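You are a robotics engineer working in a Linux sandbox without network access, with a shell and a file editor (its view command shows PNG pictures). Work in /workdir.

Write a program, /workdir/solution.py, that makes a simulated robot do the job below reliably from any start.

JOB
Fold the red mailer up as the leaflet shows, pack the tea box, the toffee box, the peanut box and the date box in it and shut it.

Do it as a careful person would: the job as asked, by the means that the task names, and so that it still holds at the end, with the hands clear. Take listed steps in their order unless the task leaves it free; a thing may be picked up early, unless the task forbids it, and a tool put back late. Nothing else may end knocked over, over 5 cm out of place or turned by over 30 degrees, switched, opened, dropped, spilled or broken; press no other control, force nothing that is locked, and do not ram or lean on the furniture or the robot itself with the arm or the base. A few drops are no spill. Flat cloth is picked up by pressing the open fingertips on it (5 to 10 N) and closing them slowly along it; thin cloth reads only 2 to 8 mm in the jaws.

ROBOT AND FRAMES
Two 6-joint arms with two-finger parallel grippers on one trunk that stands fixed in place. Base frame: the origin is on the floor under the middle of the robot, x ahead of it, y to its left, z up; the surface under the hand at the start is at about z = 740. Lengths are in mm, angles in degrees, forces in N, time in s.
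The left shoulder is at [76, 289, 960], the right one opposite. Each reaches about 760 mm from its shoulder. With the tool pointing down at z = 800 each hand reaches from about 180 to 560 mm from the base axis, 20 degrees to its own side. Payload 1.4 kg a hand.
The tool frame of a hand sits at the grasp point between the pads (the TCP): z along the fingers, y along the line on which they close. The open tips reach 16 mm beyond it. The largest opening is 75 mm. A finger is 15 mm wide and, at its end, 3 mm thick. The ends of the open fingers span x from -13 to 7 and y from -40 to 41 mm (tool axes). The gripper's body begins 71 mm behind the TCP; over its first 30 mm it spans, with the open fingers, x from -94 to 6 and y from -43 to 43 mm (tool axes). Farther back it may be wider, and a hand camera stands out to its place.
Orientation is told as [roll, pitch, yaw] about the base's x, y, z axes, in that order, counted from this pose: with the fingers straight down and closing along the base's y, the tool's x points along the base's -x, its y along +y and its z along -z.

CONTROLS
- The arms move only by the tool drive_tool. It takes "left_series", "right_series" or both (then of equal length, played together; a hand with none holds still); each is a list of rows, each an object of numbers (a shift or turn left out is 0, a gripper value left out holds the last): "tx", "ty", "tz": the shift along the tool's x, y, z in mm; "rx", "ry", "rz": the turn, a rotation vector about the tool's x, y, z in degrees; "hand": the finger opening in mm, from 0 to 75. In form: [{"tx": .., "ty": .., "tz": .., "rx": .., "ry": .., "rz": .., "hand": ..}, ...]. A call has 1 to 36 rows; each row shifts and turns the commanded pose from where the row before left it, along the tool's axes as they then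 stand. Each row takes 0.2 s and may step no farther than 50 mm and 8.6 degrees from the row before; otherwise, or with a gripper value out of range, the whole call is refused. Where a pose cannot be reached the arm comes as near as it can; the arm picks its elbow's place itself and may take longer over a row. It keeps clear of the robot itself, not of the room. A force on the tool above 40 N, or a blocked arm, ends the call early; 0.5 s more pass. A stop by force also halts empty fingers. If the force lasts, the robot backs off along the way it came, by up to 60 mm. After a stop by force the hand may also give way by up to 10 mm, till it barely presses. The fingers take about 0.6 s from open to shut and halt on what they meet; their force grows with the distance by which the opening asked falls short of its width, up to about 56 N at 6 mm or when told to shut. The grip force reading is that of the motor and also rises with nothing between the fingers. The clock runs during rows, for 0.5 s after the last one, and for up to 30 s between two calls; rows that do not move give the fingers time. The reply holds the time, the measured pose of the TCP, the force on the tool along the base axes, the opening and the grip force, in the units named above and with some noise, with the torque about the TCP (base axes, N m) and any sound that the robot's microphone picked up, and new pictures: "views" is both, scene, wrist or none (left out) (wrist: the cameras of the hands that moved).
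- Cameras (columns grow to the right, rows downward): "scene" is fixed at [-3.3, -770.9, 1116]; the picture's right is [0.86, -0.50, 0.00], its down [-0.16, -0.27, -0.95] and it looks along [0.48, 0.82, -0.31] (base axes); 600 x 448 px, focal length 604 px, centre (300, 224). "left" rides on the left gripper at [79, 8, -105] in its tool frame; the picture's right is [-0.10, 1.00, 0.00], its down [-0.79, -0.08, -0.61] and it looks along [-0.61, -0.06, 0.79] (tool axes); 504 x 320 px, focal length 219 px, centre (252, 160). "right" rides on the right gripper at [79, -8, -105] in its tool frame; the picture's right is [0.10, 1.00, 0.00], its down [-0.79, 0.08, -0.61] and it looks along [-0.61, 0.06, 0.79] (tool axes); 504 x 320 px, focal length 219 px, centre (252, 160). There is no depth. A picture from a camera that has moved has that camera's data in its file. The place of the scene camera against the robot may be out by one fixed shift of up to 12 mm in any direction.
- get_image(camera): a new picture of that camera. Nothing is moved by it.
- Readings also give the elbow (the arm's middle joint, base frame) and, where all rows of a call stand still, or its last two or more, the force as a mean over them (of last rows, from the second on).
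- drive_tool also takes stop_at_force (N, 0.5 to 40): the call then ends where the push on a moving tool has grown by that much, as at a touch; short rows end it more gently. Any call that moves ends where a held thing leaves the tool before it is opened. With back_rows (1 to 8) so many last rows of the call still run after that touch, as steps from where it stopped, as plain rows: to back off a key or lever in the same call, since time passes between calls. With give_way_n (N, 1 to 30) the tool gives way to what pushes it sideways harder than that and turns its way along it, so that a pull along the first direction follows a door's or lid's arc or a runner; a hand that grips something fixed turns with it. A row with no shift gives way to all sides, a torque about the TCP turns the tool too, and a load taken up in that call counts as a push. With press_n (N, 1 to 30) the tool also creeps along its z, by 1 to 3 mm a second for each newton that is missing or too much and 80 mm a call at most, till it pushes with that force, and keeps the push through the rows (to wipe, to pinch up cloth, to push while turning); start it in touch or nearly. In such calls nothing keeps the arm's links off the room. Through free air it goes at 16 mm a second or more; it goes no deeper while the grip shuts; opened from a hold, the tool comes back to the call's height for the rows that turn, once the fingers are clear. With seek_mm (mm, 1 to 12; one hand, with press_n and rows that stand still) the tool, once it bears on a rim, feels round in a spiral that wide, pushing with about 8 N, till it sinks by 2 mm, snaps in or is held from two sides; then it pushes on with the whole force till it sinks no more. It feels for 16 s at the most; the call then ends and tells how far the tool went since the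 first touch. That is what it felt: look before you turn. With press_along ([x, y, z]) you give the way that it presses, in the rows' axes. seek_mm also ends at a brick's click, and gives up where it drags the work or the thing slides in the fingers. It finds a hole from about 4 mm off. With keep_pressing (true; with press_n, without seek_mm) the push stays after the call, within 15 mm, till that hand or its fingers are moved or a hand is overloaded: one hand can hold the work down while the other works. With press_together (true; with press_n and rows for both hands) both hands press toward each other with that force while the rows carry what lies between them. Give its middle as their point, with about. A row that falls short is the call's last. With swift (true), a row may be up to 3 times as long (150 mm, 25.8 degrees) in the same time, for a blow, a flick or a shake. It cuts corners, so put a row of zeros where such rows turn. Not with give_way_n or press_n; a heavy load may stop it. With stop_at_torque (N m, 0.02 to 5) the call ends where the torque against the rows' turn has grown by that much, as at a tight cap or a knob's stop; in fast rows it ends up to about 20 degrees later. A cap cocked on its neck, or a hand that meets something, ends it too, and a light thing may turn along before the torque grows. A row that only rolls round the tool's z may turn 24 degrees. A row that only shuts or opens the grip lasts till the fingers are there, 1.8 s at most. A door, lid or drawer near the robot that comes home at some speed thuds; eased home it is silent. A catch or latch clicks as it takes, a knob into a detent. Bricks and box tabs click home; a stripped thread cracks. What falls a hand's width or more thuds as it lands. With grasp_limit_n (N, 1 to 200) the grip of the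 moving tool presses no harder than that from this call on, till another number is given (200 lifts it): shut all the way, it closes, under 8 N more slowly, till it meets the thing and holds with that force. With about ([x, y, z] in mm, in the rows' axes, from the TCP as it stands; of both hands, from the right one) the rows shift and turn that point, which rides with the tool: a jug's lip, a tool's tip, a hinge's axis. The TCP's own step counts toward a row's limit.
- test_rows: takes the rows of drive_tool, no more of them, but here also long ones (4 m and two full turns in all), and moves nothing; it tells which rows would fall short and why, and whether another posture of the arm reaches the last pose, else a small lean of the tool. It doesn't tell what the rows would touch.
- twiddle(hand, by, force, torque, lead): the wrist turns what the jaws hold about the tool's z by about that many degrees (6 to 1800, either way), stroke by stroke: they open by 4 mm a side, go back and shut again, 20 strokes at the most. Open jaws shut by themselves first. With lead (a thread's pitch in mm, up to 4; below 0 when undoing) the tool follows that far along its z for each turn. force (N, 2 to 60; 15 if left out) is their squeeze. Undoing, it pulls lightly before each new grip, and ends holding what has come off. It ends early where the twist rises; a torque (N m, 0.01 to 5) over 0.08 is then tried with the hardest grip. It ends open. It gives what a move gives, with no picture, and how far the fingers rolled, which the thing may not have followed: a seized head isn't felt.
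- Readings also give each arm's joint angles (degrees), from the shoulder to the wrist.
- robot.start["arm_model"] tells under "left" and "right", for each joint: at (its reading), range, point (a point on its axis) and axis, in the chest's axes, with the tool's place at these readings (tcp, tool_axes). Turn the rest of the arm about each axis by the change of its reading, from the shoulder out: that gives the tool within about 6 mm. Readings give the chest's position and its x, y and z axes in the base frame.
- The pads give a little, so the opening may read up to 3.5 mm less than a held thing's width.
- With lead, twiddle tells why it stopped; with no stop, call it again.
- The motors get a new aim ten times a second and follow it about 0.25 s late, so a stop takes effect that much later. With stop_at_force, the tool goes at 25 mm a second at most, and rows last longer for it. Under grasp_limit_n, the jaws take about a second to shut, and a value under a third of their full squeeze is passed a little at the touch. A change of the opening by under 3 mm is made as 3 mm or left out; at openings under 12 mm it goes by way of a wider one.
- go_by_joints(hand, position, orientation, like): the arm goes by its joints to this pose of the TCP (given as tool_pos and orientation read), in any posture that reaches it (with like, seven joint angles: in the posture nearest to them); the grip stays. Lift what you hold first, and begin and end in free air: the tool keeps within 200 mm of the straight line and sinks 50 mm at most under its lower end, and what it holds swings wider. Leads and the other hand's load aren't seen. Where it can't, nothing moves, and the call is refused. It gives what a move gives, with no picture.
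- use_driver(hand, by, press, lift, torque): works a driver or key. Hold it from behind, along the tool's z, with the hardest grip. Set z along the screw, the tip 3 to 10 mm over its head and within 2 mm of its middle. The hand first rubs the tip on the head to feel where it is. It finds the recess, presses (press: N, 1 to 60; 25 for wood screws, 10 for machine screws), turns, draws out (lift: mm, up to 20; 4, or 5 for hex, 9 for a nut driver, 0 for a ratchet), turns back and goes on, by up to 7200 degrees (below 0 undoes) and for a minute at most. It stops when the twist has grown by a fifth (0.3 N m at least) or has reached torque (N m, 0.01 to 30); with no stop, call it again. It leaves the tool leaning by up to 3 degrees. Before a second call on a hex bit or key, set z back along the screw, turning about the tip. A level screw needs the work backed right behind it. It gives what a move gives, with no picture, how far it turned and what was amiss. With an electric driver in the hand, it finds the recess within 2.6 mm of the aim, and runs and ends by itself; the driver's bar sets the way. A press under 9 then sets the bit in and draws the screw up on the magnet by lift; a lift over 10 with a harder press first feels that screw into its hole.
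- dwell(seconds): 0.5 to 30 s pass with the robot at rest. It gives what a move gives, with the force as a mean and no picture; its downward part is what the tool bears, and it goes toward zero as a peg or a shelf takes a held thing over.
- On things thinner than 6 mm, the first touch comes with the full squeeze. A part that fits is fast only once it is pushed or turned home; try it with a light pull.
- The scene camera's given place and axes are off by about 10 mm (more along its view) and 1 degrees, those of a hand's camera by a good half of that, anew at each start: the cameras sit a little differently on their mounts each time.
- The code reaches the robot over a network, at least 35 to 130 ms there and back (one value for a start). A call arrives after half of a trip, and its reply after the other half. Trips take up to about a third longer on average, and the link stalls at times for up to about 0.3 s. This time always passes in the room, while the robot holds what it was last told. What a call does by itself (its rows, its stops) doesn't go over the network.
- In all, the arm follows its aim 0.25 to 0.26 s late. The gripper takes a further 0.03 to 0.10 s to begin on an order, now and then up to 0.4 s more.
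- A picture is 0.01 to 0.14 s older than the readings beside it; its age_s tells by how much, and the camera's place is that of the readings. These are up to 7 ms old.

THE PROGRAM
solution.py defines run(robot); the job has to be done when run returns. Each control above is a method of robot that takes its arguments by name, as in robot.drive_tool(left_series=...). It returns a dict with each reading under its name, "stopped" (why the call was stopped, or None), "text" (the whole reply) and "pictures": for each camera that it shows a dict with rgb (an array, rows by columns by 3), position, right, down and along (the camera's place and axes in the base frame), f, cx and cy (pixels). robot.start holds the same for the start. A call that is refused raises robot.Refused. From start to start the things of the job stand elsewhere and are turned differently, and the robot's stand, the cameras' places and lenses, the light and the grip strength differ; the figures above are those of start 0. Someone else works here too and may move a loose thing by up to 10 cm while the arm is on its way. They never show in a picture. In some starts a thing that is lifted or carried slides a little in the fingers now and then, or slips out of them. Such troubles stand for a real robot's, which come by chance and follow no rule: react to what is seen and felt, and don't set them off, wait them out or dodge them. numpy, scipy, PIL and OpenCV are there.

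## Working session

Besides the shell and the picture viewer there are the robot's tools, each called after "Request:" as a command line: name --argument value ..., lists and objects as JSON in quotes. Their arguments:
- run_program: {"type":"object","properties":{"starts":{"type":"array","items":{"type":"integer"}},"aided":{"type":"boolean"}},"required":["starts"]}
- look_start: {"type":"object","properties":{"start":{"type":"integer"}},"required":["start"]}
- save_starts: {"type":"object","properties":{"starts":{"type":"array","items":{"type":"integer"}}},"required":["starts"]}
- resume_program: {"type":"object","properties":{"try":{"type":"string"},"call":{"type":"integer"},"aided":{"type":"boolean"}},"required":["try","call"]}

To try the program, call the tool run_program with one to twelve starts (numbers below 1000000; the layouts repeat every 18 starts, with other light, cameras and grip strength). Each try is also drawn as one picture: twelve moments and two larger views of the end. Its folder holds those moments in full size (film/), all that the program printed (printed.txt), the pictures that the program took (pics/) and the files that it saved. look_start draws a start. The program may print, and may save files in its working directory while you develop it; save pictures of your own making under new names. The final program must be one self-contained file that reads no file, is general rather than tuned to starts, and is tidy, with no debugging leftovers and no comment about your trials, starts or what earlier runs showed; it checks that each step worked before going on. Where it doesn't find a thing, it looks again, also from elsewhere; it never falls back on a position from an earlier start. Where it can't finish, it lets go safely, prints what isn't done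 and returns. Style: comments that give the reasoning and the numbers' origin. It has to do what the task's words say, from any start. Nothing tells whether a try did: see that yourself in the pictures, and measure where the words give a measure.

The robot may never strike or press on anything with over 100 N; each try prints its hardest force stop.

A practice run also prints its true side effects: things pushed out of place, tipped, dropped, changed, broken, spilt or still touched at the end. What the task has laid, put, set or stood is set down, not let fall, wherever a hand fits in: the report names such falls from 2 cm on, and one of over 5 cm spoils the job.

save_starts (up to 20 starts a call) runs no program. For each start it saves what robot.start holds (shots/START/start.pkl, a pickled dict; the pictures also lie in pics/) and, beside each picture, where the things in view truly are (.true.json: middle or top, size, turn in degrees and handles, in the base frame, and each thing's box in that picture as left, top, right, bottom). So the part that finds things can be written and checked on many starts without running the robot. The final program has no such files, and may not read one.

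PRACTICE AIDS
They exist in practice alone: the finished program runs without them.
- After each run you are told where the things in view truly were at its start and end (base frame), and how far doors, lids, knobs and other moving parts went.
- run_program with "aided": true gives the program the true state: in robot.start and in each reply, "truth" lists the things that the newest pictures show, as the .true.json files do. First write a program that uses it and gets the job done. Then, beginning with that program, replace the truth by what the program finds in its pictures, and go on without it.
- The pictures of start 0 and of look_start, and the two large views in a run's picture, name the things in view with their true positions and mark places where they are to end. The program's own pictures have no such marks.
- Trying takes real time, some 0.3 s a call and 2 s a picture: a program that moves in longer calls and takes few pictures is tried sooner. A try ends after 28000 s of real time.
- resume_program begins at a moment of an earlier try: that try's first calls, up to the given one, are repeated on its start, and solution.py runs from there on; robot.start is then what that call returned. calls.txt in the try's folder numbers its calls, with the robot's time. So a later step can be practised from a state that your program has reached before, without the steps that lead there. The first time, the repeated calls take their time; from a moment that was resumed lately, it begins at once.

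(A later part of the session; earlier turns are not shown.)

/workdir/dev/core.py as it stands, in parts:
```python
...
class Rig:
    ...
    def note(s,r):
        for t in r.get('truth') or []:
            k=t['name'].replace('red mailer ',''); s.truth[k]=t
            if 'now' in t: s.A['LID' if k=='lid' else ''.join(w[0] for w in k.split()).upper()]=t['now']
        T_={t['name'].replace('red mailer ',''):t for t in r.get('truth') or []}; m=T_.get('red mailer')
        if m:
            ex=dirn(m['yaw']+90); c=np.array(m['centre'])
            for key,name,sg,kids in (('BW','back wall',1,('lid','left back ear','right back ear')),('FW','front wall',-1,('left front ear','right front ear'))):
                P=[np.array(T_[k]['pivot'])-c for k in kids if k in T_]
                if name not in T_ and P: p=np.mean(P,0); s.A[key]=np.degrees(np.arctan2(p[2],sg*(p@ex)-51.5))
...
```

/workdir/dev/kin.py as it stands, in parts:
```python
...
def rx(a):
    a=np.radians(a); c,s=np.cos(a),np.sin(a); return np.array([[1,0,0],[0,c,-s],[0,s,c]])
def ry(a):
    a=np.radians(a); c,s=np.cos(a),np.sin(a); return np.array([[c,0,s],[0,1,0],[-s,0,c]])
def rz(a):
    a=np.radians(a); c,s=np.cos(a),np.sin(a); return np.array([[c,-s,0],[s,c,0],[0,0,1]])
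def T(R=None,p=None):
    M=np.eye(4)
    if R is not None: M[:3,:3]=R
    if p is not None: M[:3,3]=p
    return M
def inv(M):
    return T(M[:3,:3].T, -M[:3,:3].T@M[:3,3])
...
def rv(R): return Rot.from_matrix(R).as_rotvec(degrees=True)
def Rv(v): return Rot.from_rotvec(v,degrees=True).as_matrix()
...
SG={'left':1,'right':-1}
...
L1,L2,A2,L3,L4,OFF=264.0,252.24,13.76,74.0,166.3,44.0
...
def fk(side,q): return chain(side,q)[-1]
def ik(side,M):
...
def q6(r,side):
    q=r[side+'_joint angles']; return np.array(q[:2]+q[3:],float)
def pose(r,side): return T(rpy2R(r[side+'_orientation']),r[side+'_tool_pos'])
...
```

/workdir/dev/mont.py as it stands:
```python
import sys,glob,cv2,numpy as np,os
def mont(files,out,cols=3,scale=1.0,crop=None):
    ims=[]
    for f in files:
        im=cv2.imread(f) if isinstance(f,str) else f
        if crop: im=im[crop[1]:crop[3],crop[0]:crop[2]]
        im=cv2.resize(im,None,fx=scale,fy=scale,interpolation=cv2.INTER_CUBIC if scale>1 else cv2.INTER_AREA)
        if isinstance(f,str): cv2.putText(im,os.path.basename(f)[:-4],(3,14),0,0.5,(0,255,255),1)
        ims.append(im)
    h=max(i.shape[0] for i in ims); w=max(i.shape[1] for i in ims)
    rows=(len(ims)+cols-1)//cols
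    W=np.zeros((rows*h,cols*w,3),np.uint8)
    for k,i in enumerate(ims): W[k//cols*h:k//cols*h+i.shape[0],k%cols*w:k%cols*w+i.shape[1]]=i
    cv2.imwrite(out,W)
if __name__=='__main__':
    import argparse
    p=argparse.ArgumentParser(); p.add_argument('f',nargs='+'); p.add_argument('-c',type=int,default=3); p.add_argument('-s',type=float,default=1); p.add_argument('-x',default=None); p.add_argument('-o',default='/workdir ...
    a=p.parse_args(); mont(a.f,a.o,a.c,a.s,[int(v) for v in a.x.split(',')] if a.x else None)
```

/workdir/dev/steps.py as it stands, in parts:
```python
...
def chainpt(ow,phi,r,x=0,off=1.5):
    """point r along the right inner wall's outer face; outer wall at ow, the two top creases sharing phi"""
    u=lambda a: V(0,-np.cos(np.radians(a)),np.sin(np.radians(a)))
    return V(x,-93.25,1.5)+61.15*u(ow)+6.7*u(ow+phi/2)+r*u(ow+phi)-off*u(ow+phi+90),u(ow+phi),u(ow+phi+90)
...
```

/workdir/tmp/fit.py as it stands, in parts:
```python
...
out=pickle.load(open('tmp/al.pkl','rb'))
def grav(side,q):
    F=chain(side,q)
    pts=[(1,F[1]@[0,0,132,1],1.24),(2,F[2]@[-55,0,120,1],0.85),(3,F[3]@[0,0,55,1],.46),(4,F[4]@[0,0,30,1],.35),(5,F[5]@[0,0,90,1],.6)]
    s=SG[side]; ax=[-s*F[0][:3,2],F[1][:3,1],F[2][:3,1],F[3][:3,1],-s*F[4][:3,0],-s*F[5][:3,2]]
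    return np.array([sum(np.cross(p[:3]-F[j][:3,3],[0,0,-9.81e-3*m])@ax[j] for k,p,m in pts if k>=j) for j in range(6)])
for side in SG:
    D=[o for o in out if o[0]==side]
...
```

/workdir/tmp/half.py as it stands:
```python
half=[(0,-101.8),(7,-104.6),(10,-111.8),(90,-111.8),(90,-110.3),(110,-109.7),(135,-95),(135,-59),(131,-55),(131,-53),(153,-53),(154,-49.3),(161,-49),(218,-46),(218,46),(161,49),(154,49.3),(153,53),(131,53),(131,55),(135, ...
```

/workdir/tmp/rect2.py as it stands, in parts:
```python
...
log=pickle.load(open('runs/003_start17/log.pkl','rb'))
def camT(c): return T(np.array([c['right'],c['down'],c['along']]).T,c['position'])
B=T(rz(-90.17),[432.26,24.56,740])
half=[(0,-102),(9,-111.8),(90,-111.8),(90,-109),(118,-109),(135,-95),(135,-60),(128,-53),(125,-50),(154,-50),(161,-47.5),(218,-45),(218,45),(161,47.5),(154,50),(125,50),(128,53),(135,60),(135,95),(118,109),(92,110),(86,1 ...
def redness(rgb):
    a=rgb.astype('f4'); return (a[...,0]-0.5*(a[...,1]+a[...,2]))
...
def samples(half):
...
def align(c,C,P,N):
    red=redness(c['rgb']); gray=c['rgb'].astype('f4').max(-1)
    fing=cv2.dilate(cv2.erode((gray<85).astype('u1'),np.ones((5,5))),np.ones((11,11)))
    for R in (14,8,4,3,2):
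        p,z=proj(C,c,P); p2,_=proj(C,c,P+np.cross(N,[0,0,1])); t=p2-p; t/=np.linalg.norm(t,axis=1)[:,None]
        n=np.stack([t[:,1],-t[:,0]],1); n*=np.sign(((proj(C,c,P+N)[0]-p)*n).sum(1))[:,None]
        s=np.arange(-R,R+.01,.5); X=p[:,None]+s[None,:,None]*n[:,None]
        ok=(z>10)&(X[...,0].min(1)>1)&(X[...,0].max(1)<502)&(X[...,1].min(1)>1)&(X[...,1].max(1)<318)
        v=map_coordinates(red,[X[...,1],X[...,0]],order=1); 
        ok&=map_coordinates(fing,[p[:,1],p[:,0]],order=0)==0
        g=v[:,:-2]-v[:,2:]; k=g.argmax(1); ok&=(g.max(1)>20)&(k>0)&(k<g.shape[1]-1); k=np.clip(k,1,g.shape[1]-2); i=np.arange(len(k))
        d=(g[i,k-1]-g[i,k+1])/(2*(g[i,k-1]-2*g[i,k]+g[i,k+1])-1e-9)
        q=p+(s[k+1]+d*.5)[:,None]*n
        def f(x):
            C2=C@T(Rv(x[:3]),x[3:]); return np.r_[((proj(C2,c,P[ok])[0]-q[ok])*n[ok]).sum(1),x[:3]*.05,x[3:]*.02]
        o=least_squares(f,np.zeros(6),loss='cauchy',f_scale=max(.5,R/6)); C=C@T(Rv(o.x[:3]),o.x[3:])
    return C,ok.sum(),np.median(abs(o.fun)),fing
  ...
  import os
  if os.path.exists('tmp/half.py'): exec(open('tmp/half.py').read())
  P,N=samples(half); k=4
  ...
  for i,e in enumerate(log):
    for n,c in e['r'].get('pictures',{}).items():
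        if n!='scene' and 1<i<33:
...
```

```bash
cd /workdir && cat > tmp/c1.py <<'E'
import sys; sys.path.insert(0,'dev'); sys.path.insert(0,'tmp')
from kin import *
import pickle,cv2
from scipy.optimize import least_squares
from scipy.ndimage import map_coordinates
exec(open('tmp/half.py').read())
src=open('tmp/rect2.py').read(); exec(src[src.index('def camT'):src.index('B=T(')]); exec(src[src.index('def redness'):src.index("if __name__")].replace('(14,8,4,3,2)','(30,22,14,8,4,3,2)'))
P,N=samples(half); P=P[:,[1,0,2]]; N=N[:,[1,0,2]]
def trueB(L):
    import geo
    nm={'front wall':(-51.5,0),'back wall':(51.5,0),'left outer wall':(0,93.25),'right outer wall':(0,-93.25),'left inner wall':(0,161.1),'right inner wall':(0,-161.1),'left wall top':(0,154.4),'right wall top':(0,-154.4),'lid':(112.4,0),'tuck flap':(212,0)}
    D={}
    for e in L:
        for t in e['r'].get('truth') or []:
            k=t['name'].replace('red mailer ','')
            if k in nm: D[nm[k]]=t['pivot'][:2]
            if k=='red mailer': D[0,0]=t['centre'][:2]; y=t['yaw']
    a=np.array(list(D)); b=np.array(list(D.values()))
    o=least_squares(lambda x:(a@rz(x[2])[:2,:2].T+x[:2]-b).ravel(),[*D[0,0],y+90]); return T(rz(o.x[2]),[*o.x[:2],740])
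if __name__=='__main__':
    out={}
    for n in (17,0,2,9,12,14):
        L=pickle.load(open(f'runs/045_start{n}/cal.pkl','rb')); B=trueB(L); D=[]
        for i,e in enumerate(L[1:]):
            c=e['r'].get('pictures',{}).get(e['h'])
            if c:
                C,m,res,_=align(c,inv(B)@camT(c),P,N); h=e['h']
                D.append(dict(i=i+1,h=h,q=ik(h,pose(e['r'],h))[0],qj=q6(e['r'],h),cmd=e['qs'][-1],s=np.sign(e['qs'][-1]-e['qs'][0]),C=B@C,C0=camT(c),M=pose(e['r'],h),m=m,res=res,age=c['age_s']))
        out[n]=(B,D); print(n,B[:3,3].round(1),' '.join(f"{d['res']:.2f}" for d in D))
    pickle.dump(out,open('tmp/cal.pkl','wb'))
E
python3 tmp/c1.py; python3 dev/mont.py $(ls runs/045_start12/pics/*.png | sed -n '4p;11p;15p;20p;25p;33p;40p;45p;50p')
```

```text
17 [432.4  24.6 740. ] 0.20 0.19 0.18 0.19 0.22 0.17 0.28 0.29 0.20 0.21 0.18 0.26 0.20 0.22 0.21 0.17 0.16 0.20 0.13 0.13 0.13 0.14 0.17 0.17 0.22 0.22 0.21 0.20 0.19 0.21 0.12 0.24 0.23 0.27 0.16 0.18 0.18 0.15 0.23 0.21 0.16 0.22 0.25 0.21 0.13 0.23 0.15 0.22 0.25 0.25 0.15
0 [434.3 -32.7 740. ] 0.21 0.18 0.21 0.18 0.18 0.19 0.26 0.34 0.21 0.12 0.13 0.16 0.13 0.22 0.18 0.28 0.30 0.20 0.26 0.16 0.14 0.11 0.12 0.27 0.15 0.30 0.28 0.27 0.31 0.29 0.27 0.25 0.29 0.20 0.15 0.25 0.26 0.29 0.26 0.20 0.29 0.17 0.17 0.23 0.27 0.28 0.20 0.14 0.20 0.35 0.20
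2 [454.7 -42.2 740. ] 0.27 0.29 0.31 0.28 0.29 0.29 0.21 0.17 0.19 0.24 0.00 0.03 0.15 0.14 0.19 0.23 0.18 0.20 0.13 0.13 0.14 0.17 0.26 0.21 0.25 0.08 0.05 0.18 0.20 0.18 0.20 0.21 0.19 0.21 0.27 0.35 0.29 0.26 0.24 0.27 0.27 0.31 0.21 0.20 0.17 0.17 0.25 0.16 0.20 0.16 0.20 0.18 0.25 0.25
9 [378.4 -15.9 740. ] 0.18 0.20 0.17 0.19 0.19 0.18 0.32 0.25 0.22 0.19 0.15 0.18 0.16 0.22 0.15 0.27 0.27 0.28 0.25 0.15 0.19 0.25 0.33 0.28 0.14 0.19 0.14 0.25 0.30 0.24 0.29 0.26 0.26 0.25 0.33 0.13 0.16 0.14 0.24 0.21 0.33 0.21 0.24 0.26 0.24 0.22 0.22 0.27 0.26 0.29 0.15 0.20 0.20 0.17
12 [470.7 -69.3 740. ] 0.18 0.18 0.16 0.19 0.17 0.18 0.23 0.20 0.23 0.22 0.20 0.18 0.15 0.20 0.20 0.27 0.28 0.21 0.24 0.18 0.26 0.12 0.20 0.19 0.23 0.18 0.19 0.22 0.23 0.22 0.21 0.22 0.23 0.25 0.28 0.24 0.18 0.20 0.18 0.19 0.16 0.16 0.16 0.12 0.24 0.33 0.19 0.20 0.25 0.30 0.25 0.25 0.37 0.29
14 [355.6  -8.9 740. ] 0.22 0.23 0.24 0.26 0.21 0.23 0.15 0.18 0.28 0.25 0.19 0.34 0.23 0.14 0.14 0.26 0.21 0.25 0.18 0.22 0.26 0.35 0.25 0.26 0.34 0.28 0.20 0.23 0.22 0.20 0.24 0.22 0.20 0.15 0.28 0.30 0.25 0.24 0.21 0.24 0.27 0.32 0.13 0.17 0.14 0.16 0.12 0.17 0.24 0.19 0.17 0.22 0.24
```

View /workdir/tmp/m.png

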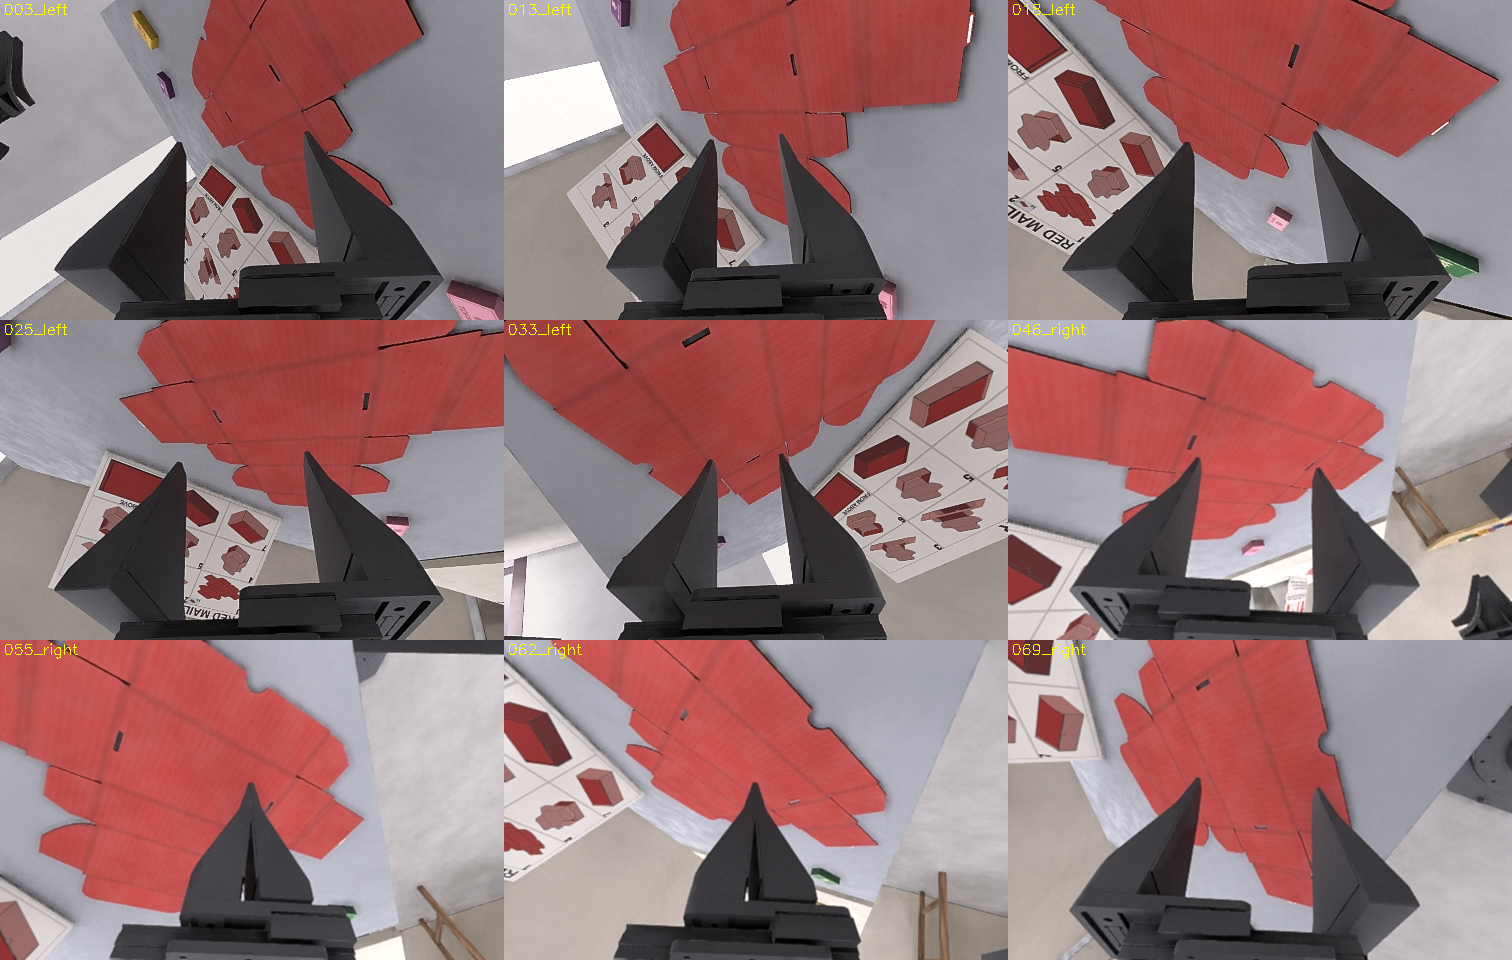

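```bash
cd /workdir && cat > tmp/c2.py <<'E'
import sys; sys.path.insert(0,'dev')
from kin import *
import pickle
from scipy.optimize import least_squares
np.set_printoptions(precision=2,suppress=True,linewidth=190)
src=open('tmp/fit.py').read(); exec(src[src.index('def grav'):src.index('for side in SG')])
out=pickle.load(open('tmp/cal.pkl','rb'))
for n in (17,12):
  B,DD=out[n]
  for h in SG:
    D=[d for d in DD if d['h']==h and d['m']>120]
    X=inv(D[0]['M'])@D[0]['C0']
    def f(x):
        r=[]
        for d in D:
            E=inv(fk(h,d['q']+x[:6])@X@T(Rv(x[6:9]),x[9:12]))@d['C']; r+=list(rv(E[:3,:3])/.2)+list((E@[0,0,220,1])[:3]-[0,0,220])
        return np.r_[r,x[:6]/3,x[6:9]/.6,x[9:12]/4]
    o=least_squares(f,np.zeros(12),loss='soft_l1'); x=o.x; print(n,h,x,X[:3,3])
    if n==12:
      for d in D:
        qt=ik(h,d['C']@inv(X@T(Rv(x[6:9]),x[9:12])))[0]
        print(qt-d['q']-x[:6],d['s'].astype(int),d['cmd']-d['q'],grav(h,d['q'])[1:].round(1),d['q'].round().astype(int))
E
python3 tmp/c2.py
```

```text
17 left [ 0.68 -0.53  0.66 -0.66  2.01  0.74  0.06 -0.2  -0.02 -3.83 -2.89 -2.17] [  79.64    7.31 -103.56]
17 right [ 0.82  0.88 -1.55  1.52  2.46 -3.1   0.08 -0.45 -0.56  0.21  0.48  5.46] [  79.07   -8.09 -104.98]
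12 left [-0.23 -0.36  0.88 -1.6  -1.25  0.67 -0.69  0.04 -0.2   4.81 -1.43  4.52] [  79.8     7.35 -103.7 ]
[ 0.24 -0.15 -0.12  0.09  0.23  0.12] [-1  1  1  1  1 -1] [-0.06  0.37  0.04 -0.05  0.35 -0.09] [9.5 4.4 0.1 0.5 0. ] [10 43 82 51 43 -4]
[-0.04 -0.17  0.13 -0.19  0.16  0.09] [ 1 -1 -1 -1 -1  1] [ 0.23 -0.66 -0.06 -0.37 -0.1   0.16] [ 9.6  4.3  0.1  0.5 -0. ] [10 44 82 51 43 -4]
[ 0.22 -0.18 -0.12  0.11  0.17  0.06] [-1  1  1  1  1 -1] [-0.14  0.64 -0.39  0.42  0.24 -0.36] [9.5 4.4 0.1 0.5 0. ] [10 43 83 50 43 -4]
[-0.06 -0.08 -0.04  0.    0.15  0.  ] [ 1 -1 -1 -1 -1  1] [ 0.17 -0.55  0.22 -0.48 -0.37  0.33] [ 9.6  4.4  0.1  0.5 -0. ] [10 44 82 51 43 -5]
[ 0.21 -0.23 -0.03  0.04  0.2   0.14] [-1  1  1 -1 -1 -1] [-0.12  0.51 -0.04  0.05 -0.46 -0.39] [9.5 4.4 0.1 0.5 0. ] [10 43 82 50 43 -4]
[-0.07 -0.05 -0.09  0.02  0.11  0.  ] [ 1 -1 -1  1  1  1] [ 0.2  -0.51 -0.34  0.42  0.53  0.16] [ 9.6  4.4  0.1  0.5 -0. ] [10 44 83 50 42 -4]
[-0.02 -0.06 -0.34  0.38  0.22  0.14] [ 1  1  1 -1 -1 -1] [ 0.23  0.55  0.13 -0.32 -0.19 -0.09] [9.1 4.7 0.6 0.4 0. ] [19 37 97 22 52 22]
[ 0.24 -0.16 -0.29  0.44  0.29  0.17] [-1  1  1 -1  1 -1] [-0.12  0.4   0.06 -0.32  0.28 -0.12] [ 8.9  4.7  0.5  0.4 -0. ] [15 34 95 33 53 32]
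[ 0.24 -0.23  0.35 -0.34  0.21  0.24] [-1 -1  1 -1 -1  1] [-0.08 -0.3  -0.03 -0.04 -0.21  0.15] [9.3 4.6 0.4 0.4 0. ] [17 40 89 36 47 53]
[ 0.03  0.05 -0.38  0.34  0.25  0.18] [ 1  1  1 -1 -1  1] [ 0.16  0.57 -0.09 -0.02 -0.36 -0.02] [8.2 4.6 0.5 0.1 0. ] [ 33  28 104  27  76  30]
[ 0.07  0.02 -0.03  0.01  0.18 -0.11] [-1  1  1  1 -1  1] [-0.06  0.56 -0.07  0.36 -0.35  0.12] [ 9.5  5.   1.   0.1 -0. ] [27 38 98  4 82 48]
[ 0.29 -0.15 -0.17  0.36  0.27  0.39] [-1  1  1  1  1  1] [-0.08  0.33  0.02  0.05  0.35  0.34] [ 7.7  4.8  0.8 -0.1  0. ] [ 33  23 111  16  95  78]
[ 0.07 -0.07  0.34 -0.36 -0.01  0.12] [-1  1  1  1  1 -1] [-0.03  0.35 -0.16  0.27  0.18 -0.11] [ 8.   5.   0.9 -0.1 -0. ] [ 46  24 109  12 102  83]
[ 0.   -0.04  0.25 -0.28 -0.24 -0.08] [-1 -1 -1  1 -1  1] [-0.09 -0.36 -0.19  0.17 -0.09  0.2 ] [ 8.7  4.8  0.7 -0.3  0. ] [ 56  32 100  22 117  72]
[-0.37 -0.36  1.19 -0.98 -0.18 -0.14] [ 1 -1  1 -1 -1 -1] [ 0.11 -0.64  0.43 -0.67 -0.24 -0.46] [10.2  5.1  0.6 -0.2  0. ] [ 47  43  75  38 108  77]
[ 0.02 -0.53  1.61 -1.28 -0.06 -0.13] [-1  1 -1  1  1  1] [-0.13  0.39 -0.14 -0.12  0.27  0.31] [10.1  5.1  0.6 -0.1  0. ] [ 48  41  76  39 103  75]
[ 0.08 -0.17  0.86 -0.69 -0.1   0.01] [-1 -1 -1  1  1 -1] [-0.2  -0.53 -0.12  0.1   0.18 -0.41] [10.1  5.1  0.6 -0.1  0. ] [ 49  42  70  46 104  60]
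[-0.04 -0.71  1.83 -1.13  0.07  0.47] [ 1  1 -1 -1  1 -1] [ 0.17  0.65 -0.47 -0.1   0.52 -0.13] [10.1  4.9  0.3 -0.1  0. ] [43 44 56 68 99 84]
[-0.08  0.5  -0.92  0.77 -0.05  0.34] [ 1  1  1 -1 -1 -1] [ 0.16  0.42  0.06 -0.27 -0.35 -0.42] [ 9.9  5.   0.5 -0.2 -0. ] [ 50  41  79  39 115  29]
[ 0.23 -0.5   1.2  -0.6  -0.12  0.11] [-1  1 -1 -1  1  1] [-0.12  0.45 -0.24 -0.13  0.34  0.46] [10.9  5.   0.4 -0.2 -0. ] [ 50  52  54  58 107   0]
[ 0.22  1.14 -1.93  1.64  0.06  0.85] [ 1 -1  1 -1  1 -1] [ 0.06 -0.49  0.13 -0.22  0.16 -0.32] [ 9.3  4.8  0.4 -0.3 -0. ] [ 55  37  84  43 118 -21]
[ 0.03 -0.43  0.05  0.7  -0.39 -0.26] [-1 -1  1 -1 -1 -1] [-0.11 -0.62  0.46 -0.34 -0.36 -0.2 ] [ 9.3  5.   0.8 -0.1 -0. ] [ 47  35  93  22 102 -35]
[-0.43 -0.06 -0.56  1.   -0.75 -0.49] [ 1 -1 -1 -1  1 -1] [ 0.18 -0.36 -0.25 -0.09  0.42 -0.29] [ 9.7  5.   0.8 -0.1  0. ] [ 43  39  90  19 106 -16]
[ 0.11  0.25 -1.42  1.56  0.29  0.12] [ 1  1  1 -1  1 -1] [ 0.04  0.33  0.42 -0.68  0.2  -0.2 ] [8.3 5.1 0.8 0.2 0. ] [ 29  26 103  19  73 -40]
[ 0.27 -0.08 -0.04 -0.08  0.3   0.08] [-1 -1  1 -1  1  1] [-0.2  -0.17  0.14 -0.31 -0.09  0.22] [6.4 3.9 1.1 0.2 0. ] [ 26  20 139 -27  65  73]
[ 0.19 -0.09  0.46 -0.57  0.26 -0.  ] [-1  1 -1 -1  1  1] [-0.25  0.46 -0.25 -0.32  0.25  0.12] [7.8 5.  1.  0.1 0. ] [ 36  22 113   6  82  82]
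[-0.03 -0.05  0.39 -0.56  0.25  0.07] [ 1  1  1 -1  1 -1] [ 0.07  0.56 -0.31  0.33  0.28 -0.25] [7.7 4.9 0.8 0.1 0. ] [ 41  22 112  14  82  83]
12 right [-1.57  2.53 -4.55  8.9  -0.48  0.92  0.63  0.12  0.21 -1.14 -5.05  9.06] [  78.79   -7.7  -104.66]
[ 0.09  0.25 -0.67  0.58  0.19  0.27] [ 1  1 -1 -1  1  1] [ 0.07  0.3  -0.25 -0.33  0.16  0.4 ] [ 8.5  4.6  0.3  0.2 -0. ] [ 14  32  95  41  66 -37]
[ 0.37  0.37 -0.71  0.63  0.16  0.22] [-1 -1  1  1 -1 -1] [-0.31 -0.22 -0.07  0.5  -0.58 -0.44] [ 8.6  4.6  0.3  0.2 -0. ] [ 14  32  95  40  67 -36]
[ 0.36  0.31 -0.64  0.55  0.14  0.2 ] [-1  1 -1  1 -1 -1] [-0.16  0.38 -0.15  0.07 -0.11 -0.09] [ 8.5  4.6  0.3  0.2 -0. ] [ 14  32  95  40  67 -36]
[ 0.11  0.4  -0.8   0.72  0.17  0.22] [ 1 -1  1 -1  1  1] [ 0.17 -0.74  0.47 -0.63  0.21  0.28] [8.6 4.6 0.3 0.2 0. ] [ 13  33  95  41  66 -36]
[ 0.11  0.31 -0.66  0.58  0.21  0.24] [ 1 -1  1  1  1  1] [ 0.12 -0.54  0.37 -0.07  0.09  0.42] [8.6 4.6 0.3 0.2 0. ] [ 14  33  95  40  67 -37]
[ 0.36  0.27 -0.62  0.56  0.21  0.22] [-1  1 -1 -1 -1 -1] [-0.23  0.13  0.2  -0.27 -0.4  -0.32] [8.6 4.6 0.3 0.2 0. ] [ 14  32  95  41  67 -36]
[ 0.18  0.28 -0.87  0.8   0.41  0.12] [ 1  1  1 -1 -1 -1] [ 0.16  0.29  0.04 -0.18 -0.18 -0.09] [9.4 4.7 0.2 0.2 0. ] [ 18  39  72  62  70 -50]
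[-0.24  0.99 -1.85  0.88 -0.01 -0.59] [-1  1 -1 -1 -1 -1] [-0.08  0.09 -0.11 -0.06 -0.14 -0.07] [8.8 4.8 0.2 0.1 0. ] [ 24  33  80  59  83 -70]
[-0.32  1.07 -2.19  0.82  0.22 -0.26] [ 1  1  1 -1  1 -1] [ 0.23  0.1   0.34 -0.32  0.26 -0.18] [ 9.   4.8  0.2 -0.   0. ] [ 31  34  76  62  93 -41]
[ 0.16 -0.22 -0.41  0.21  0.7  -0.03] [ 1 -1  1  1 -1 -1] [ 0.2  -0.5   0.12  0.28 -0.46 -0.08] [10.2  4.6  0.   0.1  0. ] [ 34  48  65  65  85 -21]
[-0.21  0.17  0.62 -1.31 -0.1  -0.08] [ 1  1  1  1  1 -1] [ 0.3   0.24  0.29  0.11  0.52 -0.11] [ 7.2  5.   0.5 -0.  -0. ] [ 25  17 100  44  91 -24]
[-0.58 -0.27  1.55 -1.8  -0.55 -0.78] [-1  1  1  1  1  1] [-0.06  0.32  0.08  0.15  0.28  0.33] [ 6.8  4.9  0.6 -0.  -0. ] [ 31  15 112  30  93 -28]
[-1.45 -1.77  3.48 -2.38 -1.55 -1.78] [-1  1  1 -1 -1 -1] [-0.11  0.46 -0.29  0.37 -0.43 -0.13] [ 8.5  4.9  0.9 -0.1 -0. ] [ 47  29 105  13 100 -14]
[-1.05 -0.48  1.61 -1.61 -1.15 -1.02] [ 1  1 -1  1  1  1] [ 0.06  0.31 -0.32  0.31  0.16  0.35] [ 6.9  4.6  0.8 -0.1  0. ] [ 33  18 122  10  97   3]
[-1.44 -0.39  2.79 -3.03 -1.76 -1.2 ] [-1 -1 -1 -1  1 -1] [-0.09 -0.31 -0.25 -0.2   0.25 -0.02] [ 5.7  4.7  1.  -0.1 -0. ] [ 36   8 134   1  97 -30]
[-0.85  0.    1.73 -1.85 -1.17 -0.65] [-1  1 -1 -1  1 -1] [-0.13  0.26 -0.29 -0.47  0.26 -0.13] [ 5.9  4.8  0.9  0.  -0. ] [ 26   9 130   7  85 -32]
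[-2.02 -1.78  3.98 -4.27 -1.45 -2.33] [ 1 -1  1 -1  1 -1] [ 0.25 -0.51  0.36 -0.53  0.18 -0.13] [ 6.8  4.3  0.7 -0.3  0. ] [ 50  20 124   8 117 -42]
[-0.58 -1.46  2.7  -3.04 -0.87 -1.75] [-1 -1 -1  1  1 -1] [-0.04 -0.6  -0.06 -0.06  0.35 -0.1 ] [ 9.6  4.8  0.5 -0.3 -0. ] [ 43  40  88  32 121 -25]
[-0.24  1.09 -0.79 -0.47  0.03 -0.32] [ 1 -1 -1 -1 -1 -1] [ 0.14 -0.27 -0.13 -0.05 -0.22 -0.15] [ 7.1  4.7  0.4 -0.   0. ] [ 26  19 106  41  93  37]
[ 0.32  1.41 -1.96  0.72  0.22  0.49] [ 1 -1  1 -1  1 -1] [-0.09 -0.42  0.3  -0.57  0.09 -0.25] [ 8.5  4.9  0.5 -0.1 -0. ] [ 30  29  95  38 100  60]
[-0.92  0.54 -0.39  0.19 -1.   -0.72] [ 1  1  1  1 -1 -1] [ 0.05  0.37  0.08  0.29 -0.29 -0.31] [ 7.4  5.   0.8  0.  -0. ] [ 31  19 110  21  89  68]
[-0.25  1.   -2.1   2.17 -0.45 -0.57] [-1 -1  1  1 -1  1] [-0.24 -0.63  0.27  0.33 -0.3   0.28] [ 8.1  4.9  0.7  0.1 -0. ] [ 27  25 105  22  79  65]
[ 0.15  2.65 -5.07  2.49 -0.1  -0.16] [-1 -1 -1  1 -1 -1] [-0.16 -0.6   0.    0.05 -0.31 -0.11] [10.2  4.8  0.3 -0.2  0. ] [ 40  46  70  51 113  81]
[ 0.84  1.42 -2.76  1.77  0.29  0.91] [ 1 -1 -1 -1  1  1] [ 0.02 -0.4  -0.07 -0.05  0.04  0.02] [ 9.9  5.   0.4 -0.   0. ] [28 41 64 60 91 47]
```

```bash
cd /workdir && cat > tmp/c3.py <<'E'
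import sys; sys.path.insert(0,'dev')
from kin import *
import pickle
np.set_printoptions(precision=2,suppress=True,linewidth=200)
src=open('tmp/fit.py').read(); exec(src[src.index('def grav'):src.index('for side in SG')])
out=pickle.load(open('tmp/cal.pkl','rb'))
SD=dict(off=[3]*6,cam=[.6]*3+[4]*3,bl=[.3],brot=[1]*2,bpos=[5]*3,sag=[.2,.3,1,1],gbl=[.3]*2,link=[3]*5)
def model(h,d,X,p):
    g=d.setdefault('g',grav(h,d['q'])); q=d['q']+p['off']+np.r_[-p['bl'][0]*d['s'][0],p['sag']*g[1:5],0]; q[3:5]+=p['gbl']*np.tanh(g[3:5]/.05); s=SG[h]; l=p['link']
    M=T(Rv([*p['brot'],0]),p['bpos']+[60,300*s,960])@T(rz(-s*q[0]))@T(ry(q[1]),[20+l[0],0,0])@T(ry(q[2]),[0,0,L1+l[1]])@T(ry(q[3]),[-60,0,245+l[2]])@T(rx(-s*(q[4]-90)),[0,l[4],L3+l[3]])@T(rz(-s*q[5]))@T(None,[OFF,0,L4])
    return M@X@T(Rv(p['cam'][:3]),p['cam'][3:])
def fit(h,D,keys):
    X=inv(D[0]['M'])@D[0]['C0']; sd=np.concatenate([SD[k] for k in keys])
    def un(x):
        p={k:np.zeros(len(v)) for k,v in SD.items()}; i=0
        for k in keys: p[k]=x[i:i+len(SD[k])]; i+=len(SD[k])
        return p
    def f(x):
        p=un(x); r=[]
        for d in D:
            E=inv(model(h,d,X,p))@d['C']; r+=list(rv(E[:3,:3])/.1)+list(((E@[0,0,220,1])[:3]-[0,0,220])/.4)
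        return np.array(r)
    x=np.zeros(len(sd)); w=np.ones(len(D)*6)
    for it in range(5):
        r=f(x); J=np.array([(f(x+e*1e-3)-r)/1e-3 for e in np.eye(len(x))]).T
        if it>0: m=(r.reshape(-1,6)**2).mean(1); w=np.repeat(1/(1+m/(4*np.median(m))),6)
        x-=np.linalg.solve(J.T@(w[:,None]*J)+np.diag(sd**-2.),J.T@(w*r)+x/sd**2)
    return un(x),np.median(abs(f(x).reshape(-1,6)),0)*1.48*[.1,.1,.1,.4,.4,.4]
if __name__=='__main__':
  for keys,show in ((('off','cam','bl'),0),(('off','cam','bl','sag','gbl'),0),(('off','cam','bl','brot','bpos'),0),(('off','cam','bl','brot','bpos','sag','gbl'),1),(('off','cam','bl','brot','bpos','sag','gbl','link'),2)):
    print(keys); R=[]
    for n,(B,DD) in out.items():
        for h in SG:
            p,r=fit(h,[d for d in DD if d['h']==h and d['m']>120],keys); R.append(r)
            if show: print(n,h[0],r,*[f'{k}{p[k]}' for k in (keys if show==1 else keys[-1:]) if k!='cam'])
    print(np.mean(R,0),np.linalg.norm(np.array(R)[:,3:],axis=1))
E
python3 tmp/c3.py
```

```text
('off', 'cam', 'bl')
[0.28 0.29 0.19 1.58 1.84 1.08] [1.83 2.07 3.68 1.79 2.43 4.32 3.33 2.12 1.54 3.89 3.36 2.4 ]
('off', 'cam', 'bl', 'sag', 'gbl')
[0.3  0.24 0.15 1.39 1.41 0.94] [1.5  1.64 2.61 1.56 1.76 3.69 2.99 1.62 1.65 3.18 2.47 2.4 ]
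('off', 'cam', 'bl', 'brot', 'bpos')
[0.14 0.16 0.12 0.7  0.71 0.7 ] [1.14 0.86 1.19 0.93 1.   1.28 2.43 1.02 0.96 1.74 1.   1.34]
('off', 'cam', 'bl', 'brot', 'bpos', 'sag', 'gbl')
17 l [0.11 0.12 0.11 0.44 0.46 0.67] off[ 0.63 -0.45  0.77 -0.47  1.53  0.88] bl[0.12] brot[ 0.05 -1.57] bpos[-1.44 -1.65 -1.03] sag[ 0.09 -0.01  0.53  1.48] gbl[-0.03  0.17]
17 r [0.11 0.07 0.07 0.33 0.51 0.49] off[ 0.47  0.12 -0.13  1.    1.89 -3.24] bl[0.14] brot[-0.29 -1.07] bpos[ 1.71  7.39 -2.41] sag[ 0.06 -0.01  0.28  0.26] gbl[0.05 0.12]
0 l [0.19 0.21 0.06 0.63 0.64 0.8 ] off[ 0.06 -2.11  1.22 -2.59 -0.76  0.59] bl[0.11] brot[ 0.04 -1.39] bpos[-9.68  0.15 -7.54] sag[ 0.16 -0.01  0.36  1.08] gbl[-0.03  0.1 ]
0 r [0.12 0.15 0.15 0.36 0.45 0.47] off[ 0.58  0.65 -0.59  1.43  2.13  2.84] bl[0.16] brot[-0.25 -0.94] bpos[4.98 2.2  0.07] sag[0.05 0.05 0.32 0.61] gbl[0.08 0.02]
2 l [0.07 0.1  0.11 0.49 0.89 0.32] off[-0.42 -1.26 -0.04  0.09 -1.5  -3.58] bl[0.13] brot[ 0.72 -0.96] bpos[-0.03 -4.2  -4.87] sag[0.09 0.09 0.37 0.26] gbl[0.02 0.12]
2 r [0.11 0.25 0.14 0.76 0.5  0.42] off[-0.11 -0.45  1.78  2.31 -1.18  3.98] bl[0.16] brot[-0.23 -1.69] bpos[16.04 -2.54 -3.55] sag[0.06 0.01 0.16 0.91] gbl[0.11 0.09]
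9 l [0.23 0.22 0.11 1.2  1.16 1.6 ] off[-0.22  1.01  0.08  2.41  0.02  2.36] bl[0.09] brot[-0.04 -1.32] bpos[ 9.94 -0.12 -2.46] sag[-0.    0.07 -0.05  0.84] gbl[0.08 0.14]
9 r [0.13 0.09 0.07 0.28 0.51 0.51] off[ 0.22 -0.44  0.44  0.21  0.   -1.17] bl[0.15] brot[-0.43 -0.92] bpos[ 3.79  3.41 -1.26] sag[0.07 0.05 0.29 0.1 ] gbl[-0.02  0.11]
12 l [0.11 0.13 0.09 0.56 0.42 0.54] off[-0.32 -0.74 -0.01 -1.45 -1.52  0.77] bl[0.12] brot[ 0.73 -0.01] bpos[-5.04  0.98  3.57] sag[ 0.07  0.01  0.32 -0.24] gbl[-0.03  0.11]
12 r [0.14 0.15 0.08 0.94 0.96 0.86] off[ 0.38 -0.94  1.25  7.46 -0.51  2.8 ] bl[0.11] brot[ 0.39 -0.65] bpos[26.51 -6.13 -4.2 ] sag[ 0.08 -0.15  0.27  1.73] gbl[-0.06 -0.01]
14 l [0.14 0.16 0.09 0.47 0.55 0.65] off[-0.14 -0.49 -0.05  2.06 -0.72  0.44] bl[0.12] brot[ 0.42 -0.7 ] bpos[10.06 -1.31 -0.89] sag[0.08 0.11 0.18 0.61] gbl[0.1  0.06]
14 r [0.07 0.12 0.13 0.48 0.45 0.69] off[ 0.25 -1.    0.82  0.43  0.74 -2.96] bl[0.12] brot[-0.76 -0.67] bpos[ 4.87  6.11 -2.26] sag[ 0.08 -0.08  0.49  0.16] gbl[0.   0.01]
[0.13 0.15 0.1  0.58 0.62 0.67] [0.92 0.78 1.21 0.75 1.06 1.   2.31 0.77 0.88 1.6  0.97 0.95]
('off', 'cam', 'bl', 'brot', 'bpos', 'sag', 'gbl', 'link')
17 l [0.11 0.12 0.08 0.37 0.4  0.57] link[-0.64 -1.31 -2.87 -2.79  1.47]
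17 r [0.12 0.07 0.07 0.32 0.66 0.45] link[-0.21 -0.91 -2.6  -0.13 -0.63]
0 l [0.15 0.19 0.07 0.44 0.49 0.7 ] link[-8.76  0.04 -0.31  3.74 -1.36]
0 r [0.11 0.13 0.13 0.4  0.46 0.29] link[-3.84 -1.46 -1.25 -3.24 -0.08]
2 l [0.07 0.11 0.11 0.35 0.83 0.48] link[ 1.36 -2.4  -0.93 -1.7   0.5 ]
2 r [0.1  0.26 0.16 0.68 0.46 0.53] link[-3.51 -3.13 -0.64  0.81  0.5 ]
9 l [0.23 0.22 0.09 0.96 0.82 1.33] link[-5.68 -4.3   1.08  0.81  0.95]
9 r [0.13 0.1  0.07 0.5  0.19 0.45] link[ 0.64 -2.05 -4.13 -1.15  1.57]
12 l [0.09 0.16 0.09 0.6  0.45 0.48] link[ 0.01 -1.1  -2.46 -1.64  0.36]
12 r [0.12 0.13 0.09 0.65 0.67 0.34] link[-1.96 -6.65  0.21 -1.57 -5.11]
14 l [0.08 0.15 0.08 0.52 0.56 0.46] link[ 4.85 -1.26 -5.49 -2.79  0.86]
14 r [0.11 0.14 0.1  0.36 0.49 0.62] link[-3.17  1.45 -1.6  -1.35  0.41]
[0.12 0.15 0.09 0.51 0.54 0.56] [0.79 0.86 0.96 0.67 1.02 0.98 1.84 0.71 0.89 0.99 0.89 0.87]
```

```bash
cd /workdir && python3 - <<'E'
s=open('tmp/c3.py').read()
s=s.replace("link=[3]*5)","link=[3]*5,gain=[2]*6,quad=[2]*6,tw=[.5]*7)\nQ0=np.array([32,32,95,35,88,0])")
s=s.replace("; s=SG[h]; l=p['link']","; s=SG[h]; l=p['link']; u=np.radians(d['q']-Q0); q+=p['gain']*np.sin(u)+p['quad']*(1-np.cos(u)); t=p['tw']")
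s=s.replace("@T(ry(q[1]),","@T(rx(t[0])@ry(q[1]),").replace("@T(ry(q[2]),","@T(rx(t[1])@rz(t[2])@ry(q[2]),").replace("@T(ry(q[3]),","@T(rx(t[3])@rz(t[4])@ry(q[3]),").replace("@T(rx(-s*(q[4]","@T(rz(t[5])@rx(-s*(q[4]").replace("@T(rz(-s*q[5])","@T(ry(t[6])@rz(-s*q[5])")
i=s.index("  for keys,show in"); j=s.index("\n",i)
s=s[:i]+"  for keys,show in [(('off','cam','bl','sag','gbl')+tuple(a.rstrip('!').split(',')),a[-1]=='!') for a in sys.argv[1:]]:"+s[j:]
s=s.replace("if k!='cam'","if k not in('cam','bl')").replace("print(n,h[0],r,","print(n,h[0],")
open('tmp/c3.py','w').write(s)
E
python3 tmp/c3.py gain 'gain,quad!' tw,link,brot,bpos gain,quad,brot,bpos gain,quad,tw,link,brot,bpos
```

```text
('off', 'cam', 'bl', 'sag', 'gbl', 'gain')
[0.27 0.23 0.17 1.09 1.22 0.84] [1.57 1.62 2.23 1.02 1.72 2.59 2.32 1.54 1.35 2.74 1.7  2.04]
('off', 'cam', 'bl', 'sag', 'gbl', 'gain', 'quad')
17 l off[ 0.87 -3.5   0.41 -0.38  2.14  0.88] sag[0.3  0.07 0.   0.58] gbl[0.13 0.23] gain[ 0.04 -1.37 -0.28 -0.45  0.34  0.03] quad[-0.88 -0.7   2.08 -1.22 -0.52 -0.19]
17 r off[ 0.99 -3.11  1.29  0.72  2.54 -2.91] sag[ 0.48 -0.62  1.84 -0.11] gbl[-0.01  0.24] gain[-0.4  -3.33 -0.5   0.7   0.36  0.18] quad[-0.41  2.48  0.65 -1.45 -0.71 -0.04]
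0 l off[ 0.71  5.34  1.94 -4.5   0.09  0.95] sag[-0.91  0.44  0.57 -0.64] gbl[-0.04  0.08] gain[ 0.26  7.01 -0.32  0.12 -0.75  0.02] quad[ 1.01 -1.77  1.25 -2.3   0.16 -0.27]
0 r off[ 0.39  0.37 -3.4   2.2   2.54  2.56] sag[ 0.13  0.3  -0.32 -0.11] gbl[ 0.08 -0.02] gain[-0.83 -1.18 -0.13 -0.53 -0.22 -0.01] quad[-0.71 -0.85  0.91 -0.66 -0.    0.26]
2 l off[-0.11 -1.96 -1.62 -0.51 -0.54 -3.56] sag[0.22 0.34 0.61 0.86] gbl[0.04 0.05] gain[ 0.06 -0.83  0.21  0.19  0.28  0.11] quad[ 0.62 -3.84  1.77 -0.39 -1.29 -0.25]
2 r off[-1.26  1.26 -5.45  4.4  -0.3   2.7 ] sag[-0.    0.8  -2.28 -1.62] gbl[ 0.04 -0.13] gain[-0.9  -0.29 -0.04 -2.62 -1.01  0.05] quad[-1.11 -2.42  1.11  0.23 -0.93 -0.25]
9 l off[-0.91 -0.22 -1.93  2.31  0.46  1.54] sag[ 0.24  0.06 -0.44  2.37] gbl[0.37 0.12] gain[-1.26 -1.94  0.57  0.4   1.4   0.46] quad[ 0.95  1.64 -1.    2.69  0.32 -0.64]
9 r off[ 0.31 -2.3  -0.78  0.72  0.7  -1.17] sag[ 0.35 -0.03  0.48  1.3 ] gbl[-0.1  0.1] gain[-0.35 -2.94 -0.52 -0.02  0.87  0.07] quad[-0.9  -2.64  2.45 -2.16 -0.7  -0.22]
12 l off[-0.1  -2.61  0.04 -0.94 -1.1   0.6 ] sag[ 0.23  0.19 -0.74  0.83] gbl[-0.1   0.03] gain[ 0.01 -1.6  -0.68 -1.25  0.03  0.07] quad[-0.97 -2.15  2.03 -0.77 -0.86  0.12]
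12 r off[-1.74 -2.28 -7.19  9.96 -0.49  0.88] sag[ 0.67  0.32 -1.97  0.34] gbl[0.03 0.07] gain[-1.66 -4.09  1.74 -0.41 -0.1  -0.22] quad[-0.16 -1.75  2.57 -0.41 -0.92  0.03]
14 l off[-0.8   0.9  -6.58  4.03 -0.39 -0.3 ] sag[ 0.1   0.91 -1.96  1.  ] gbl[0.25 0.08] gain[-0.95 -0.41  0.18 -1.8   0.31  0.34] quad[ 0.11  0.42  0.78 -0.04 -0.47 -0.34]
14 r off[ 0.4  -4.57 -1.73  1.13  1.48 -2.78] sag[ 0.66 -0.04  1.11  0.67] gbl[-0.09 -0.14] gain[-0.35 -3.3   0.62  1.04 -0.11  0.09] quad[ 0.41 -1.74  2.22 -2.46 -0.83 -0.26]
[0.23 0.22 0.17 1.08 1.08 0.74] [1.38 1.45 2.02 1.13 1.53 2.44 2.28 1.45 1.14 2.15 1.5  2.27]
('off', 'cam', 'bl', 'sag', 'gbl', 'tw', 'link', 'brot', 'bpos')
[0.1  0.13 0.08 0.51 0.5  0.57] [0.68 0.88 1.02 0.66 0.78 0.93 1.66 0.8  0.87 1.2  0.88 0.89]
('off', 'cam', 'bl', 'sag', 'gbl', 'gain', 'quad', 'brot', 'bpos')
[0.11 0.13 0.08 0.54 0.54 0.54] [0.77 0.74 0.88 0.67 0.75 1.05 1.78 0.65 0.95 1.5  0.86 0.78]
('off', 'cam', 'bl', 'sag', 'gbl', 'gain', 'quad', 'tw', 'link', 'brot', 'bpos')
[0.09 0.11 0.08 0.47 0.44 0.5 ] [0.6  0.65 0.95 0.62 0.68 0.94 1.14 0.64 0.89 1.38 0.8  0.77]
```

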